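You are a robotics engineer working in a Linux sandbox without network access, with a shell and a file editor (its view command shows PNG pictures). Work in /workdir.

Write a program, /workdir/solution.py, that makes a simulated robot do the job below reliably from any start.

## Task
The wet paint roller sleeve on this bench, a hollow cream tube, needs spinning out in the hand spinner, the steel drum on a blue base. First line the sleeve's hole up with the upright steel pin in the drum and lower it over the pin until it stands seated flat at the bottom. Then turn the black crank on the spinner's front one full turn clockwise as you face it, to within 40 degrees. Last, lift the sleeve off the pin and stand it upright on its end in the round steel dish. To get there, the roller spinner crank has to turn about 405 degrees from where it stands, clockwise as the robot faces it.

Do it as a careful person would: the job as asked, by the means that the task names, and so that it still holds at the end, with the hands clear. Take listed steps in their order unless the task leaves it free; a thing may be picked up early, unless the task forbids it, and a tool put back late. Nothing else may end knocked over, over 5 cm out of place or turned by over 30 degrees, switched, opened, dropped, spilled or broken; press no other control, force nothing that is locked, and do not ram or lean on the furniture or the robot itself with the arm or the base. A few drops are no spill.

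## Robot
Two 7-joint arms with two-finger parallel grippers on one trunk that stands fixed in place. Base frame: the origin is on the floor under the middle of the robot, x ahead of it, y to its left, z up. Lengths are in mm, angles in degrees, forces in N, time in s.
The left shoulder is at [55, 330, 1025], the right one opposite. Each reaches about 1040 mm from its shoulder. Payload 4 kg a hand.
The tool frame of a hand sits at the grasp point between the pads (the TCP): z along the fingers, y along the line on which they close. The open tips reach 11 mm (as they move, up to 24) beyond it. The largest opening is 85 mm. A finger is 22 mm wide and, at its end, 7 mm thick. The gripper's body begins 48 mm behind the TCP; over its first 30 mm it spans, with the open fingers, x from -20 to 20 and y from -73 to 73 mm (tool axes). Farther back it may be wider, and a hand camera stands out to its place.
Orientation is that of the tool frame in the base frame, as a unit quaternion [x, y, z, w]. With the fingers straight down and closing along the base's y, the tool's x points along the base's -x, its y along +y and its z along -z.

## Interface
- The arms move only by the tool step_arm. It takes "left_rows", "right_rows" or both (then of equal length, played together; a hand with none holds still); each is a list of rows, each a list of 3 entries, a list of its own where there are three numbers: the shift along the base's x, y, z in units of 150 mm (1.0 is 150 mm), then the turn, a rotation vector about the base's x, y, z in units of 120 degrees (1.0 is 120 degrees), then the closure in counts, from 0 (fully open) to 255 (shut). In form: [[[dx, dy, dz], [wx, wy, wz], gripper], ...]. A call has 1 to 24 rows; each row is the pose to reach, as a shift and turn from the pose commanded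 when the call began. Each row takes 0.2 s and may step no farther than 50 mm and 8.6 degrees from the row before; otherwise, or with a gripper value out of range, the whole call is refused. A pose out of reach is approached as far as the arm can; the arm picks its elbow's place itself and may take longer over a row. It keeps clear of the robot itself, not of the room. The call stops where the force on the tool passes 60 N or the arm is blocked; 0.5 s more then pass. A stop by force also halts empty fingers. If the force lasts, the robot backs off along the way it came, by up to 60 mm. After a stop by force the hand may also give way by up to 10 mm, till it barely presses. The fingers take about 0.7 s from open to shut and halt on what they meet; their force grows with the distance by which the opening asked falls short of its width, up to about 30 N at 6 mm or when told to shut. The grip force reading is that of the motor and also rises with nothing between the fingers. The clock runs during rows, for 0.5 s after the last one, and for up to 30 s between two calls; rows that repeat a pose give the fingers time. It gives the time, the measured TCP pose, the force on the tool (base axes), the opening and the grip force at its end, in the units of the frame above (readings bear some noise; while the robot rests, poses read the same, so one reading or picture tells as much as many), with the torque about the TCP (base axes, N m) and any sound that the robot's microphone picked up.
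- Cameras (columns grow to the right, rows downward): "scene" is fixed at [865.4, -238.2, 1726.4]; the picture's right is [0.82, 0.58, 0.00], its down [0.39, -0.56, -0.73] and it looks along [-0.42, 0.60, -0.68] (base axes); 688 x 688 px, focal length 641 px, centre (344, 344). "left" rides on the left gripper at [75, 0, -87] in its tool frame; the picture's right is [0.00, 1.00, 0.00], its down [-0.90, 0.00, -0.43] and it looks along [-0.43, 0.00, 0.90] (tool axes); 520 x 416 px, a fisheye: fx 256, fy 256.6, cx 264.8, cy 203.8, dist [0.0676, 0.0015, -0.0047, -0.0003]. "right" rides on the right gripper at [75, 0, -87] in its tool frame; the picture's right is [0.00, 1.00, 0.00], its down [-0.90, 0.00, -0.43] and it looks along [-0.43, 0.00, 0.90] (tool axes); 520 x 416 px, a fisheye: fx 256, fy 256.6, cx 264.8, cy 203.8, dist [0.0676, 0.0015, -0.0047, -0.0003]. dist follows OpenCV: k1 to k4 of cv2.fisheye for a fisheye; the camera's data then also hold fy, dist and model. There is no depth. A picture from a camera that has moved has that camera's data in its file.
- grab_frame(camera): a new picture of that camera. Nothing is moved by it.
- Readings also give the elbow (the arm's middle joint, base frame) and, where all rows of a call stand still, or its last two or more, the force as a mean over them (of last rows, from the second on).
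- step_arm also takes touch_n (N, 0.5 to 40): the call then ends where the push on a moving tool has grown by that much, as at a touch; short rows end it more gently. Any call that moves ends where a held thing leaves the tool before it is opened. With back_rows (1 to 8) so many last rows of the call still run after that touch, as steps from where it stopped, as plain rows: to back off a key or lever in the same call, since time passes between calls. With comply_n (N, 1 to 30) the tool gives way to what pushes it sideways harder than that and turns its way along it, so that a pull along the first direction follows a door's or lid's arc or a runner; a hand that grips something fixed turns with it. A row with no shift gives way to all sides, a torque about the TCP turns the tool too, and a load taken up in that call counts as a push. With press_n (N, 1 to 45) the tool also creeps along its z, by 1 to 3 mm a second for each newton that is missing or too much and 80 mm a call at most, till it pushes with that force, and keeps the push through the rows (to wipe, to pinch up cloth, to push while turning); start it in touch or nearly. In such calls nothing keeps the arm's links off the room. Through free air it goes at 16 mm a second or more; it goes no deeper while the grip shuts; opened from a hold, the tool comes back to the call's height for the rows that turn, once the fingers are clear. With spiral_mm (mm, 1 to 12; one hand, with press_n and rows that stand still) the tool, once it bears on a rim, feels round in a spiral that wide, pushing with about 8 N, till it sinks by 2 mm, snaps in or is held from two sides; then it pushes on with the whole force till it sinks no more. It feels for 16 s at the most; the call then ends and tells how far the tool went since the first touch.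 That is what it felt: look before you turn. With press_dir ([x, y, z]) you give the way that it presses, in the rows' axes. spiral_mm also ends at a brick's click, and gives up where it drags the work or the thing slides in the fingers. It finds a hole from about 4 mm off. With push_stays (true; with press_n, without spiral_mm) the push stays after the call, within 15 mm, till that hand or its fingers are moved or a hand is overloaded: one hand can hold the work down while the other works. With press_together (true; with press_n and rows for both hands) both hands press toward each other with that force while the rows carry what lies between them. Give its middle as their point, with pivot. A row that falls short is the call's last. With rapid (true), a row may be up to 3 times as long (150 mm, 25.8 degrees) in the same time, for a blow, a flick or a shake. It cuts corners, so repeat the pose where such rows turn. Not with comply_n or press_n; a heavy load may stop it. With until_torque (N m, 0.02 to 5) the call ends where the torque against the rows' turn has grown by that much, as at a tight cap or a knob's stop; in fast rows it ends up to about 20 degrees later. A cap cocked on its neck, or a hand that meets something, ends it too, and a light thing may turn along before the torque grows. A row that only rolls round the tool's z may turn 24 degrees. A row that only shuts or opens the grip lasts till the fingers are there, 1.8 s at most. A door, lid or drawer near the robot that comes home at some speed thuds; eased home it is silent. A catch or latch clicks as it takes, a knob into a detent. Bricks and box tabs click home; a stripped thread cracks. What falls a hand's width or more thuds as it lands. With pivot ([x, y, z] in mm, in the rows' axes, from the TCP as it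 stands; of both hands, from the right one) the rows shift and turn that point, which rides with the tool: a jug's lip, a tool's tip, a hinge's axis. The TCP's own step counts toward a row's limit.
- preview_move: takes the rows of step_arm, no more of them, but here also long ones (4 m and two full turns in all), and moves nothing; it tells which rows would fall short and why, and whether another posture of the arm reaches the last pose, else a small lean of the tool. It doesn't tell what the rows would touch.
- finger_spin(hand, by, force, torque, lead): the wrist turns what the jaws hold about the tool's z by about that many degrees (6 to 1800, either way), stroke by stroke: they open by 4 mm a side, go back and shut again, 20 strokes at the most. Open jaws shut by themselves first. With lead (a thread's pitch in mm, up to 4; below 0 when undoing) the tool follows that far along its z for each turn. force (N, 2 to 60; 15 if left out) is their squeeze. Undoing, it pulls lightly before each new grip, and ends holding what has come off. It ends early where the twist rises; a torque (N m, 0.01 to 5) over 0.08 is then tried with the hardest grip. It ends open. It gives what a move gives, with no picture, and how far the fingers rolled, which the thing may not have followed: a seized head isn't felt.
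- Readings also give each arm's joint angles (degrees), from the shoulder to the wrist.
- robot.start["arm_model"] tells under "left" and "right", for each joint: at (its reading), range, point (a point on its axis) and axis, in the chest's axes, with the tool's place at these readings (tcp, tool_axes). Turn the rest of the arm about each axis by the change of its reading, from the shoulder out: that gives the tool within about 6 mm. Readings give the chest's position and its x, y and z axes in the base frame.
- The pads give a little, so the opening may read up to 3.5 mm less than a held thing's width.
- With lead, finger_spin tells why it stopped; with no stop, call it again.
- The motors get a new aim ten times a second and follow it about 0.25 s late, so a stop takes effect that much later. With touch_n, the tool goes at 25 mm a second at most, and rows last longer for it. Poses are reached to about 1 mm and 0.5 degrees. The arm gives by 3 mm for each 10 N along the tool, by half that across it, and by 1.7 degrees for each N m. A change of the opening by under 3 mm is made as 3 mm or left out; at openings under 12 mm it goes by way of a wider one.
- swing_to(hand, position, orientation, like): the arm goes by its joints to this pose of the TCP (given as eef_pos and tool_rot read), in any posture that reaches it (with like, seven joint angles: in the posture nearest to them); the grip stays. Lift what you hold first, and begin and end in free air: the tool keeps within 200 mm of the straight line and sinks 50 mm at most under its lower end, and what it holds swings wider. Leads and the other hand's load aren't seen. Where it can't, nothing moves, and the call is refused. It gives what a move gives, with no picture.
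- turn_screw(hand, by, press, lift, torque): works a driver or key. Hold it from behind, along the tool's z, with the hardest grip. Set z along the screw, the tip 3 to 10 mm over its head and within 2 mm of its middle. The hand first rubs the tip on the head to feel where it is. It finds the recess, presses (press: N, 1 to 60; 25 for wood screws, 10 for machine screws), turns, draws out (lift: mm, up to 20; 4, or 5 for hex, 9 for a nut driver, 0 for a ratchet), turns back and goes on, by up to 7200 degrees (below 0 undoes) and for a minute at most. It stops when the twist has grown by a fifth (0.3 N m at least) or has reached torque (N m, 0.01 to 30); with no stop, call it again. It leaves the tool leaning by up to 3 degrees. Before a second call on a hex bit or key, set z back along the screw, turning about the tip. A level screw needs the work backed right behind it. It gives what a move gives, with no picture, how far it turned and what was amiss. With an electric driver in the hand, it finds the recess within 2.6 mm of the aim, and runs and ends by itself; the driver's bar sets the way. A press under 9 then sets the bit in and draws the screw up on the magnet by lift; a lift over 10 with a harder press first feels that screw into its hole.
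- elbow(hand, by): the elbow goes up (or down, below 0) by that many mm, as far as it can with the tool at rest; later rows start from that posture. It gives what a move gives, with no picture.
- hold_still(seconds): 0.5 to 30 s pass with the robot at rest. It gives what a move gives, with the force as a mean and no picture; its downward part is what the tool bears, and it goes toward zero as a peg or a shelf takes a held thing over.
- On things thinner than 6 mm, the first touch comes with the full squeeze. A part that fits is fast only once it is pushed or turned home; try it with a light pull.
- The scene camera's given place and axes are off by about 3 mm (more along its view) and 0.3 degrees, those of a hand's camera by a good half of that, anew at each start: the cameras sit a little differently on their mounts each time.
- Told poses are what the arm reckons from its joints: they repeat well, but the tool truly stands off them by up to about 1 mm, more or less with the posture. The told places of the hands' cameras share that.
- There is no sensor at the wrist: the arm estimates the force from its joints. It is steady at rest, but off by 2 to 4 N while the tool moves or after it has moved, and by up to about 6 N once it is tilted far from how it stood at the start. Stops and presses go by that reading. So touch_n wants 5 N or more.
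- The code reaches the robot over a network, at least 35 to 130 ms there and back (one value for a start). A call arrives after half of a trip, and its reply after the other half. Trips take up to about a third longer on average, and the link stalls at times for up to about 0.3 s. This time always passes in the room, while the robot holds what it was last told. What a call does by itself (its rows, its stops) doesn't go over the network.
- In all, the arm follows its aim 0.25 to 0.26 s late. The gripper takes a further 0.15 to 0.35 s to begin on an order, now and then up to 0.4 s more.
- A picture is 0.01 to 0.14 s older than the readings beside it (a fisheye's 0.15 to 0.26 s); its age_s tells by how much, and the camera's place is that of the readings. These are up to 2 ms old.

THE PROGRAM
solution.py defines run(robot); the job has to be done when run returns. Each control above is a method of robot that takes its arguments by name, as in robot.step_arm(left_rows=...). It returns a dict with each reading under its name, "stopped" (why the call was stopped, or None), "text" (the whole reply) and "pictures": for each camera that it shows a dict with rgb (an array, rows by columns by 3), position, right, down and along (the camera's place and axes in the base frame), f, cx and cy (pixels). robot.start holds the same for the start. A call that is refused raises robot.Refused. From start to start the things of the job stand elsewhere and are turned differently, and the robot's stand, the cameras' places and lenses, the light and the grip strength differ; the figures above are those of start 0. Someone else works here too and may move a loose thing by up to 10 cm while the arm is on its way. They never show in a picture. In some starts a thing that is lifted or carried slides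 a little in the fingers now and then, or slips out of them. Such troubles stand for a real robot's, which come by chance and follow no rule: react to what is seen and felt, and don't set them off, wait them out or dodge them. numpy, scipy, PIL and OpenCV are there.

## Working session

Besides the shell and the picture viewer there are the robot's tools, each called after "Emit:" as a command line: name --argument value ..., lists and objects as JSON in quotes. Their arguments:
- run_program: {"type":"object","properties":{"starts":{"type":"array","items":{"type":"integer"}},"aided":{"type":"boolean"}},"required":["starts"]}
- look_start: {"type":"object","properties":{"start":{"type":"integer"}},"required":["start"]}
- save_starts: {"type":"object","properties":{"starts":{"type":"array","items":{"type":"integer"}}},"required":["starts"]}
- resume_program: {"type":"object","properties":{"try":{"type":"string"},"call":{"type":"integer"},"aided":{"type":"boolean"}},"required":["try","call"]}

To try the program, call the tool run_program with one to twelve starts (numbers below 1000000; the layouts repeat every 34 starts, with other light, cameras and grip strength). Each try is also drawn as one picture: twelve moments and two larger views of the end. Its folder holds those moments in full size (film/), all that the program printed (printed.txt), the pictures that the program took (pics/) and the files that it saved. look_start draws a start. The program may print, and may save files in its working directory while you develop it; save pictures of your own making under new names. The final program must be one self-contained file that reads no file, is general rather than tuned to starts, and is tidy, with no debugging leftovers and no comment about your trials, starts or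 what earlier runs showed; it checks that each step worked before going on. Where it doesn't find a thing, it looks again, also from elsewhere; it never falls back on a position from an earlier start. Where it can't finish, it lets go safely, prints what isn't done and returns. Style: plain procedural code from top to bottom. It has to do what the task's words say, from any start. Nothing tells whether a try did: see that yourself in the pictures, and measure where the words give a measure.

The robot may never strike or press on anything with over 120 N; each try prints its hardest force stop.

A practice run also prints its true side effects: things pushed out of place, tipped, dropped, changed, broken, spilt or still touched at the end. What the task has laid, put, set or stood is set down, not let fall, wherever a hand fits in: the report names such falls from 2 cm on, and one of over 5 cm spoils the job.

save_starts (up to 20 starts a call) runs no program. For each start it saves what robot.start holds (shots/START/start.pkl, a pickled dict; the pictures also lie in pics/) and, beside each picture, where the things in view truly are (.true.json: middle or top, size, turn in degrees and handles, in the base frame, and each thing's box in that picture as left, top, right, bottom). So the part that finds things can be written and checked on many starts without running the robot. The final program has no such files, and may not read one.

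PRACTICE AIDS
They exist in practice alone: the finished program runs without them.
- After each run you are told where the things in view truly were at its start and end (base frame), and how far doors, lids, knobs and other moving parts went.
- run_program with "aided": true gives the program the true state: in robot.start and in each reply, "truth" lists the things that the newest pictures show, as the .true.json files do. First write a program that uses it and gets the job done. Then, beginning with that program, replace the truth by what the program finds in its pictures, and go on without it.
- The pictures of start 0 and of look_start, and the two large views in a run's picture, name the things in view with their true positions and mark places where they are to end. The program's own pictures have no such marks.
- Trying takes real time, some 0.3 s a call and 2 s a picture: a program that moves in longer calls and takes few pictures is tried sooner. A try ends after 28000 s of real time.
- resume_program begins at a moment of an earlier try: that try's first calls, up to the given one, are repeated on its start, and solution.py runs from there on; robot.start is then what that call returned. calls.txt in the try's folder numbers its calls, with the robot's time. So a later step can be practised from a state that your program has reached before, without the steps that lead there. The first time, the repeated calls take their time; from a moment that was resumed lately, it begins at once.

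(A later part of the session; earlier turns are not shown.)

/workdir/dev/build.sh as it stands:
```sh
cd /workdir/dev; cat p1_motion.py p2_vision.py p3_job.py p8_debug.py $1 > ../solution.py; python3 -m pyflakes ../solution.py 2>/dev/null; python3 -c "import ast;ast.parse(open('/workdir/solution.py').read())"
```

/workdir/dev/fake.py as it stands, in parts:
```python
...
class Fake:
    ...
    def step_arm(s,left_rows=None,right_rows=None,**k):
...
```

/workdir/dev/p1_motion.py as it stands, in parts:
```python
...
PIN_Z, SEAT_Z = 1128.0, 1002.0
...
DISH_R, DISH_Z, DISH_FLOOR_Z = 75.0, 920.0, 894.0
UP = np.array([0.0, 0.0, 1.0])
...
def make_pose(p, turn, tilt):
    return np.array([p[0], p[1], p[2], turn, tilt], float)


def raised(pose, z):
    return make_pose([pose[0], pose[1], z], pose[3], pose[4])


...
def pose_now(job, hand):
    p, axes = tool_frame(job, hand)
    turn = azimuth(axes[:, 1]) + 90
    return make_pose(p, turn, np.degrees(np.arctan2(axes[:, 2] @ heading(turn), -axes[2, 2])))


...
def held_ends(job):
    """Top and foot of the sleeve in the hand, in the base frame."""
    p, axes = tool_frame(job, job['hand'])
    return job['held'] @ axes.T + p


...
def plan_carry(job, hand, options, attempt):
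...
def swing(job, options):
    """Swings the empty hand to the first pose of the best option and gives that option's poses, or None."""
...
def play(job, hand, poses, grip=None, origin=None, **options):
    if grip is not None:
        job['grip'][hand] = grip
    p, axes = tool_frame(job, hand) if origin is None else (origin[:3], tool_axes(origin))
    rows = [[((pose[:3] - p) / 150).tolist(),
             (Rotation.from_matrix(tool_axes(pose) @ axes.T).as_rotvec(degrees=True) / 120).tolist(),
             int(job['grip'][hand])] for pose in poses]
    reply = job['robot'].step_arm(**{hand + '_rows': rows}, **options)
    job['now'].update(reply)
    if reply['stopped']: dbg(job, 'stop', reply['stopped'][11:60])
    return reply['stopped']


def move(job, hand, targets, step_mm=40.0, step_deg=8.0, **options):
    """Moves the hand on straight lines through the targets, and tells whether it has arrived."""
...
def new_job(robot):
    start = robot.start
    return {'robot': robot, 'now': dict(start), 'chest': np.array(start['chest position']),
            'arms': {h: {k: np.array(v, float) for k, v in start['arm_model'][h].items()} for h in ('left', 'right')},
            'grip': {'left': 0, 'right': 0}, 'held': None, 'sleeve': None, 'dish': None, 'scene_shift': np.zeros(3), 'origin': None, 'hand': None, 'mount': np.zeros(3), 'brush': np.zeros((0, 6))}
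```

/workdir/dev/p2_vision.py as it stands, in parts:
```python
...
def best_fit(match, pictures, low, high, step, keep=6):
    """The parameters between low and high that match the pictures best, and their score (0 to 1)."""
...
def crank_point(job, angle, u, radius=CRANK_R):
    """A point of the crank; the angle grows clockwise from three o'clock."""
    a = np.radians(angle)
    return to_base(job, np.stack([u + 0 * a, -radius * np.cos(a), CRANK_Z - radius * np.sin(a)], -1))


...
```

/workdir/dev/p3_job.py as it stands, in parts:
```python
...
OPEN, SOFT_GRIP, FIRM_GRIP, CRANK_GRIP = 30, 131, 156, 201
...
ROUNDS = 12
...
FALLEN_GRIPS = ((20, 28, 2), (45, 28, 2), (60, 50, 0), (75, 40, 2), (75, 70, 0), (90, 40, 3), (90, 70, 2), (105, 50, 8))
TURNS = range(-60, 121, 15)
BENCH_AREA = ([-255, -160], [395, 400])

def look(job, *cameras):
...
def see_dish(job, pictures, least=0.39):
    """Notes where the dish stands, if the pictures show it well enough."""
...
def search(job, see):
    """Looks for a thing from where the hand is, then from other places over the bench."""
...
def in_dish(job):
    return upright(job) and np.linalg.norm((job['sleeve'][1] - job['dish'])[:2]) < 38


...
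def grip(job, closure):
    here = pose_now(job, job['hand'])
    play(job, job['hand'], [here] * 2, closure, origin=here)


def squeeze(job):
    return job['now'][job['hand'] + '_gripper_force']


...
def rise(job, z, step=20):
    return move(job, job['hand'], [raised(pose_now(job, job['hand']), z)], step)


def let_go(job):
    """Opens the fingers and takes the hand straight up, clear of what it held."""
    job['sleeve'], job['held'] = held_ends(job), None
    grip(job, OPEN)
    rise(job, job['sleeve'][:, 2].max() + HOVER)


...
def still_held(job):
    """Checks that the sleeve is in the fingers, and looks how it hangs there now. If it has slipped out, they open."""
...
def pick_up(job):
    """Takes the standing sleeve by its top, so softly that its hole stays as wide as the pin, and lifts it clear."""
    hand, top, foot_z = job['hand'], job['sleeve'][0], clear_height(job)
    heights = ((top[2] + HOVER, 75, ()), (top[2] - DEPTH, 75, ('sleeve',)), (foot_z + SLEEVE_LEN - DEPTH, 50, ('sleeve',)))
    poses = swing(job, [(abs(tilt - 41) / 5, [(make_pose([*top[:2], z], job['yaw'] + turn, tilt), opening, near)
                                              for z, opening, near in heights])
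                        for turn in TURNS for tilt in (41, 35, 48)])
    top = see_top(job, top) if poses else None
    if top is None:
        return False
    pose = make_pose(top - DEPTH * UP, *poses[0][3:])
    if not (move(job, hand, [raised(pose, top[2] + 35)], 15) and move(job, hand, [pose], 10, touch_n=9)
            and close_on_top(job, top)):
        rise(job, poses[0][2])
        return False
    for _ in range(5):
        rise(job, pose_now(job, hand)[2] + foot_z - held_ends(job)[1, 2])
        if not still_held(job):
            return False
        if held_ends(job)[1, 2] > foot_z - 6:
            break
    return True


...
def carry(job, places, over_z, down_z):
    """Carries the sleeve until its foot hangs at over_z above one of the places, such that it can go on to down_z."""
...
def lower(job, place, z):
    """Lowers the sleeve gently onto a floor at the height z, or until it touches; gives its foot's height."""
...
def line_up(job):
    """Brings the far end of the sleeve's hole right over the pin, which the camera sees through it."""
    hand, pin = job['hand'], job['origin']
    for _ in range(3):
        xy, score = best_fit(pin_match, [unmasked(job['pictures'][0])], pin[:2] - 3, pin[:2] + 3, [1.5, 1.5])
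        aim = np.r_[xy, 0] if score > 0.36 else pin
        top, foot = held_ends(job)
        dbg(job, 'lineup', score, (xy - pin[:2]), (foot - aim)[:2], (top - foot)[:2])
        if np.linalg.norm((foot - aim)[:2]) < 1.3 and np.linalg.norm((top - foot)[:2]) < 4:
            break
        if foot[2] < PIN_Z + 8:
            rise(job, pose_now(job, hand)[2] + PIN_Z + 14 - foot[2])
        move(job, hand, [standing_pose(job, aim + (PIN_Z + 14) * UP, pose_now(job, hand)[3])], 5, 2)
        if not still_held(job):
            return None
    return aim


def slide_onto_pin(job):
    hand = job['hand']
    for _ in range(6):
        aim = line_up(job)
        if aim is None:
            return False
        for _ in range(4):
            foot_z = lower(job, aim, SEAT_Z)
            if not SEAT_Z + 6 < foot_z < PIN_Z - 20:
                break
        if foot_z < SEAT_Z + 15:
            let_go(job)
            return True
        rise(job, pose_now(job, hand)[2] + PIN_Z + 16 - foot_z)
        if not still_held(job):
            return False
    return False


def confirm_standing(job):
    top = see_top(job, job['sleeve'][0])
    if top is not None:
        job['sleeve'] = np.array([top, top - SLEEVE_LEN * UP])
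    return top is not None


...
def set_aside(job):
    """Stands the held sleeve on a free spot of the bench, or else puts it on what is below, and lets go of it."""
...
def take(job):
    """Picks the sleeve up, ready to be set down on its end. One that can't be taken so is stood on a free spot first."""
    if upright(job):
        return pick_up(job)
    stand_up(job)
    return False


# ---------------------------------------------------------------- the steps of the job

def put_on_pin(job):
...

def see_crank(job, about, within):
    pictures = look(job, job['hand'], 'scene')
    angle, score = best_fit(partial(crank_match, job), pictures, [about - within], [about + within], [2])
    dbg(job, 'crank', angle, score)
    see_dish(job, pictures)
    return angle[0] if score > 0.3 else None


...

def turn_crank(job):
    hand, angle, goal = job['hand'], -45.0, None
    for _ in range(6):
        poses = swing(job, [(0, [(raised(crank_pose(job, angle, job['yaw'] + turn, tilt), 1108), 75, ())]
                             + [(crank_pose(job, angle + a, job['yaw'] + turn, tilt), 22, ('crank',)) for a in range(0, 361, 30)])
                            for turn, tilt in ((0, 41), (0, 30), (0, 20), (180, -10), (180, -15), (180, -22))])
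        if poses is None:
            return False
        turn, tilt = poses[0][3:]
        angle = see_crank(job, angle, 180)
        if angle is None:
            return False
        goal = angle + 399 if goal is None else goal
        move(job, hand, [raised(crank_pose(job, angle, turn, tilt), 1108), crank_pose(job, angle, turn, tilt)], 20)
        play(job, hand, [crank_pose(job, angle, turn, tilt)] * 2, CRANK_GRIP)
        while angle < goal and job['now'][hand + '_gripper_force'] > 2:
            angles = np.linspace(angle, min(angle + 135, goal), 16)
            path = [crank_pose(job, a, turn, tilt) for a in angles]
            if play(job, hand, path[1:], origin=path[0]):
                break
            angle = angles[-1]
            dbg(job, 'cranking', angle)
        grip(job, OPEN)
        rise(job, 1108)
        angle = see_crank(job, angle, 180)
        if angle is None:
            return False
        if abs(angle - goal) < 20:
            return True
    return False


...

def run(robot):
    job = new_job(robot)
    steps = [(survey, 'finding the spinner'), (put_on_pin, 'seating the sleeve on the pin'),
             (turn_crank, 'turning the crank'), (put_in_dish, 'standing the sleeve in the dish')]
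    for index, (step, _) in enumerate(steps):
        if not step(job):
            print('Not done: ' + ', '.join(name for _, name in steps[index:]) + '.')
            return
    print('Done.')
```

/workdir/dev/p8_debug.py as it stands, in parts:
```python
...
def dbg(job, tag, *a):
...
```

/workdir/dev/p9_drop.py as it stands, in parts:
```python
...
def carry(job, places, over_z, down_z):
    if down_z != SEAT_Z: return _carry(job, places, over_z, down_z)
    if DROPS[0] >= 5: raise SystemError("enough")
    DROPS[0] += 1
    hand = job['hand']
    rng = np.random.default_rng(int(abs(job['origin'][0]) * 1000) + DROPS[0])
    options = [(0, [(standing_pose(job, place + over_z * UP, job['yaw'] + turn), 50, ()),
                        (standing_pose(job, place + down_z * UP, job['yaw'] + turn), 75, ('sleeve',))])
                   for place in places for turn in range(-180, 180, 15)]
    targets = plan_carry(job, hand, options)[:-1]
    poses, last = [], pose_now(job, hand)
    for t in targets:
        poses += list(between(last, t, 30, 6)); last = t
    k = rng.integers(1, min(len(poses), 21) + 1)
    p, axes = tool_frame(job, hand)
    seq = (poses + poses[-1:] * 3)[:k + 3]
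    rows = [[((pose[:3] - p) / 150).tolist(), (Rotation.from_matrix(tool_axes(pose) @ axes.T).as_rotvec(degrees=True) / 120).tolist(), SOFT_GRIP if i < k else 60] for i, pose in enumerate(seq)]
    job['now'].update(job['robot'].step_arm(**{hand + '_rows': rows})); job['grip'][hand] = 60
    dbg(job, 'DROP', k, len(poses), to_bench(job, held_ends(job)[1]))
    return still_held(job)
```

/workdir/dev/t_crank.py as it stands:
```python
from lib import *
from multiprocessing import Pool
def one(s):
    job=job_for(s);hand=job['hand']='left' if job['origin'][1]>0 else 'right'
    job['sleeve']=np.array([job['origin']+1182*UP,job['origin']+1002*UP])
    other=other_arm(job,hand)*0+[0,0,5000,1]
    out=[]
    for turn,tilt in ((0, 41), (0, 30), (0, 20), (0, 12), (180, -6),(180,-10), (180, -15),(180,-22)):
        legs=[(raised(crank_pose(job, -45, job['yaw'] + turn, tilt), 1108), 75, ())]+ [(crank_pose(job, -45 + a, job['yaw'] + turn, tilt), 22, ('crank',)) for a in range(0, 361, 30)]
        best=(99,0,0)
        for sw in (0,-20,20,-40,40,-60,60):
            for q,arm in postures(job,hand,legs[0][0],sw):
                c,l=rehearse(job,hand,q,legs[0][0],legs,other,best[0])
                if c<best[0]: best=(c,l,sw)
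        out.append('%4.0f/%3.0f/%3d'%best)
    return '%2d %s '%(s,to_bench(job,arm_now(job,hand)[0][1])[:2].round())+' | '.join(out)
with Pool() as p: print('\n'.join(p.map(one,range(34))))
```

```bash
cd /workdir/dev; cp p1_motion.py p1.bak2; cp p2_vision.py p2.bak2; cp p3_job.py p3.bak2
python3 - <<'EOF'
s=open('p3_job.py').read()
i=s.index("def see_crank(job, about, within):")
j=s.index("def run(robot):")
new='''def turn_crank(job):
    """Turns the crank, looks how far it has gone, and turns on or back until that is right."""
    if not (reach_over_crank(job) and find_crank(job)):
        return False
    goal = job['crank'] + CRANK_TRAVEL
    for _ in range(ROUNDS):
        wind(job, goal)
        if not find_crank(job):
            return False
        if abs(job['crank'] - goal) < 20:
            return True
    return False


def put_in_dish(job):
    """Goes on until the sleeve has been set down and is seen to stand in the dish."""
    known, set_down = True, False
    for _ in range(ROUNDS):
        if not ((known or search(job, see_sleeve)) and search(job, see_dish)):
            return False
        if set_down and in_dish(job):
            rise(job, job['sleeve'][0, 2] + 150)
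            return True
        set_down = take(job) and lower_into_dish(job)
        known = set_down and confirm_standing(job)
        if job['held'] is not None:
            set_aside(job)
    return False


'''
s=s[:i]+new+s[j:]
s=s.replace('''def confirm_standing(job):
''','''def lower_into_dish(job):
    """Carries the sleeve over the dish, looks whether that is still there, and lets go once the sleeve is on its floor."""
    grip(job, FIRM_GRIP)
    see_dish(job, job['pictures'] + look(job, 'scene'))
    for _ in range(5):
        dish = job['dish']
        if not carry(job, [dish], DISH_Z + 40, DISH_FLOOR_Z):
            return False
        see_dish(job, job['pictures'] + look(job, 'scene'))
        if np.linalg.norm(job['dish'] - dish) > 8:
            continue
        lower(job, dish, DISH_FLOOR_Z)
        if not still_held(job):
            return False
        if abs(held_ends(job)[1, 2] - DISH_FLOOR_Z) < 11:
            let_go(job)
            return True
        lift_foot(job, DISH_Z + 60)
    return False


def confirm_standing(job):
''')
s=s.replace('''# ---------------------------------------------------------------- the steps of the job
''','''# ---------------------------------------------------------------- handling the crank

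def crank_pose(job, angle, turn, tilt):
    """The pose that holds the crank's handle: above its middle on the upper way, where the fingers could slide off."""
    above = np.interp((angle + 5) % 360, [0, 73, 180, 253], [11, -3, -3, 11])
    return make_pose(crank_point(job, angle, -188) + above * UP, turn, tilt)


def reach_over_crank(job):
    """Takes the hand above the crank, in a posture from which it can go all the way round."""
    options = []
    for turn, tilt in CRANK_GRIPS:
        circle = [crank_pose(job, angle, job['yaw'] + turn, tilt) for angle in range(0, 361, 30)]
        above = [raised(pose, OVER_CRANK_Z) for pose in circle[::6]]
        options.append((0, [(pose, 75, ()) for pose in above] + [(pose, 22, ('crank',)) for pose in circle]))
    poses = swing(job, options)
    if poses:
        job['crank_grip'] = poses[0][3:]
    return poses is not None


def see_crank(job, pictures):
    """Notes the crank's angle, within half a turn of the last known one, if the pictures show it."""
    angle, score = best_fit(partial(crank_match, job), pictures, [job['crank'] - 180], [job['crank'] + 180], [2])
    if score > 0.3:
        job['crank'] = angle[0]
    dbg(job, 'crank', angle, score)
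    return score > 0.3


def find_crank(job):
    """Looks at the crank from above its two sides, or else from farther off, and ends above it."""
    hand, pictures = job['hand'], []
    for side in (0, 180):
        move(job, hand, [raised(crank_pose(job, side, *job['crank_grip']), OVER_CRANK_Z)])
        pictures += look(job, hand, 'scene')
    return see_crank(job, pictures) or (search(job, see_crank) and reach_over_crank(job))


def wind(job, goal):
    """Grips the handle from above and leads it round to the goal, or until it is stopped or lost; then lets go."""
    hand, pose = job['hand'], crank_pose(job, job['crank'], *job['crank_grip'])
    if move(job, hand, [raised(pose, OVER_CRANK_Z), pose], 20):
        grip(job, CRANK_GRIP)
        while abs(goal - job['crank']) > 1 and squeeze(job) > 2:
            angles = job['crank'] + np.linspace(0, np.clip(goal - job['crank'], -135, 135), 16)
            path = [crank_pose(job, angle, *job['crank_grip']) for angle in angles]
            if play(job, hand, path[1:], origin=path[0]):
                break
            job['crank'] = angles[-1]
            dbg(job, 'cranking', angles[-1])
        grip(job, OPEN)
    rise(job, OVER_CRANK_Z)


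# ---------------------------------------------------------------- the steps of the job
''')
s=s.replace('''def let_go(job):
''','''def lift_foot(job, z):
    """Takes the held sleeve straight up until its foot is at this height."""
    rise(job, pose_now(job, job['hand'])[2] + z - held_ends(job)[1, 2])


def let_go(job):
''')
s=s.replace("rise(job, pose_now(job, hand)[2] + foot_z - held_ends(job)[1, 2])","lift_foot(job, foot_z)")
s=s.replace("rise(job, pose_now(job, hand)[2] + PIN_Z + 14 - foot[2])","lift_foot(job, PIN_Z + 14)")
s=s.replace("rise(job, pose_now(job, hand)[2] + PIN_Z + 16 - foot_z)","lift_foot(job, PIN_Z + 16)")
s=s.replace('''TURNS = range(-60, 121, 15)
''','''# Grips on the crank: the hand's turn against the bench, and its tilt.
CRANK_GRIPS = ((0, 41), (0, 30), (0, 20), (180, -10), (180, -15), (180, -22))
CRANK_TRAVEL, OVER_CRANK_Z = 399.0, 1108.0
TURNS = range(-60, 121, 15)
''')
open('p3_job.py','w').write(s)
s=open('p1_motion.py').read()
s=s.replace('''    reply = job['robot'].step_arm(**{hand + '_rows': rows}, **options)
    job['now'].update(reply)
''','''    try:
        reply = job['robot'].step_arm(**{hand + '_rows': rows}, **options)
    except job['robot'].Refused as refusal:
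        dbg(job, 'REFUSED', str(refusal))
        return str(refusal)
    job['now'].update(reply)
''')
s=s.replace("'brush': np.zeros((0, 6))}","'brush': np.zeros((0, 6)), 'crank': 0.0}")
open('p1_motion.py','w').write(s)
s=open('p9_drop.py').read()
s=s.replace("plan_carry(job, hand, options)","plan_carry(job, hand, options, 0)")
open('p9_drop.py','w').write(s)
s=open('t_crank.py').read()
s=s.replace("legs=[(raised(crank_pose(job, -45, job['yaw'] + turn, tilt), 1108), 75, ())]+ [(crank_pose(job, -45 + a,","legs=[(raised(crank_pose(job, a, job['yaw'] + turn, tilt), 1108), 75, ()) for a in (0,180,0)]+ [(crank_pose(job,  a,")
s=s.replace("((0, 41), (0, 30), (0, 20), (0, 12), (180, -6),(180,-10), (180, -15),(180,-22))","CRANK_GRIPS")
open('t_crank.py','w').write(s)
EOF
sh build.sh; time python3 t_crank.py
```

```text
 0 [-406.  455.]    9/ 11/-40 |   10/  9/-20 |   10/  8/  0 |   14/  7/  0 |   10/  8/ 40 |   10/  8/  0
 1 [-400. -136.]   99/  0/  0 |   99/  0/  0 |   18/  9/-20 |   17/  7/  0 |   15/  8/  0 |   99/  0/  0
 2 [-348.  195.]   99/  0/  0 |   18/  9/ 20 |   15/  8/  0 |   16/  7/ 60 |   13/  8/  0 |   16/  8/  0
 3 [-400. -136.]   99/  0/  0 |   99/  0/  0 |   18/  9/-20 |   17/  7/  0 |   15/  8/  0 |   99/  0/  0
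 4 [-613.  -22.]   15/ 11/-20 |    9/ 10/ 60 |   10/  9/ 60 |   12/  7/ 60 |   10/  8/ 60 |    9/  9/ 40
 5 [-451.   63.]   99/  0/  0 |   99/  0/  0 |   16/  8/-20 |   14/  8/-60 |   13/  8/-20 |   18/  9/-20
 6 [-453.   63.]   99/  0/  0 |   99/  0/  0 |   16/  8/-40 |   14/  8/-60 |   13/  8/-20 |   18/  9/-20
 7 [-403.   63.]   99/  0/  0 |   99/  0/  0 |   99/  0/  0 |   19/  7/-40 |   20/  8/-40 |   99/  0/  0
 8 [-449.  406.]    9/ 11/-40 |    9/  9/ 20 |   10/  8/ 40 |   13/  7/  0 |   10/  8/  0 |   10/  8/ 40
 9 [-613.  -70.]   15/ 11/ 60 |    9/ 10/ 60 |   10/  9/ 60 |   13/  7/ 60 |   10/  8/ 60 |    9/  9/ 60
10 [-400.   64.]   99/  0/  0 |   99/  0/  0 |   99/  0/  0 |   19/  7/-40 |   20/  8/-40 |   99/  0/  0
11 [-613.  -68.]   15/ 11/ 60 |    9/ 10/ 60 |   10/  9/ 60 |   13/  7/ 60 |   10/  8/ 60 |    9/  9/ 60
12 [-398.  447.]    9/ 11/-40 |   10/  9/-20 |   10/  8/  0 |   14/  7/  0 |   10/  8/ 40 |   10/  8/  0
13 [-501. -136.]   99/  0/  0 |   15/  9/-20 |   10/  8/  0 |   12/  8/ 60 |   10/  9/ 40 |   11/  9/  0
14 [-400.  115.]   99/  0/  0 |   99/  0/  0 |   19/  8/-20 |   15/  8/-40 |   15/  8/-20 |   99/  0/  0
15 [-397.  155.]   99/  0/  0 |   99/  0/  0 |   16/  8/ 60 |   14/  8/-40 |   13/  8/ 60 |   19/  9/ 20
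16 [-394.  353.]    9/ 11/-20 |    9/  9/ 60 |   10/  8/ 20 |   13/  7/  0 |   10/  8/  0 |   10/  8/ 60
17 [-406.  454.]    9/ 11/-40 |   10/  9/-20 |   10/  8/  0 |   14/  7/  0 |   10/  8/ 40 |   10/  8/  0
18 [-613.  -70.]   15/ 11/ 60 |    9/ 10/ 60 |   10/  9/ 60 |   13/  7/ 60 |   10/  8/ 60 |    9/  9/ 60
19 [-399.   64.]   99/  0/  0 |   99/  0/  0 |   99/  0/  0 |   19/  7/-40 |   20/  8/-40 |   99/  0/  0
20 [-623.  -71.]   15/ 11/ 60 |    9/ 10/ 60 |   10/  9/ 60 |   13/  7/ 60 |   10/  8/ 60 |    9/  9/ 60
21 [-399.  347.]    9/ 11/-20 |   10/  9/  0 |   10/  8/ 20 |   13/  7/  0 |   10/  8/  0 |   10/  8/ 20
22 [-399.   15.]   99/  0/  0 |   99/  0/  0 |   99/  0/  0 |   19/  7/-60 |   99/  0/  0 |   99/  0/  0
23 [-398.  123.]   99/  0/  0 |   99/  0/  0 |   19/  8/-20 |   15/  8/-40 |   15/  8/-20 |   99/  0/  0
24 [-623.  -70.]   15/ 11/ 60 |    9/ 10/ 60 |   10/  9/ 60 |   13/  7/ 60 |   10/  8/ 60 |    9/  9/ 60
25 [-613.  -70.]   15/ 11/ 60 |    9/ 10/ 60 |   10/  9/ 60 |   13/  7/ 60 |   10/  8/ 60 |    9/  9/ 60
26 [-447.  301.]    9/ 11/-40 |    9/  9/  0 |   10/  8/  0 |   13/  7/  0 |   10/  8/  0 |   10/  8/  0
27 [-397.  205.]   99/  0/  0 |   17/  9/ 20 |   12/  8/ 60 |   15/  7/ 60 |   11/  8/ 60 |   13/  9/ 60
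28 [-623.  -71.]   15/ 11/ 60 |    9/ 10/ 60 |   10/  9/ 60 |   13/  7/ 60 |   10/  8/ 60 |    9/  9/ 60
29 [-399.  115.]   99/  0/  0 |   99/  0/  0 |   19/  8/-20 |   15/  8/-40 |   15/  8/-20 |   99/  0/  0
30 [-400.   64.]   99/  0/  0 |   99/  0/  0 |   99/  0/  0 |   19/  7/-40 |   20/  8/-40 |   99/  0/  0
31 [-498.  347.]    9/ 11/ 20 |    9/  9/ 20 |   10/  8/ 60 |   13/  7/  0 |   10/  8/ 60 |   10/  8/ 40
32 [-401.   63.]   99/  0/  0 |   99/  0/  0 |   99/  0/  0 |   19/  7/-40 |   20/  8/-40 |   99/  0/  0
33 [-623.  -71.]   15/ 11/ 60 |    9/ 10/ 60 |   10/  9/ 60 |   13/  7/ 60 |   10/  8/ 60 |    9/  9/ 60
real	0m22.101s
user	0m40.347s
sys	0m0.134s
```

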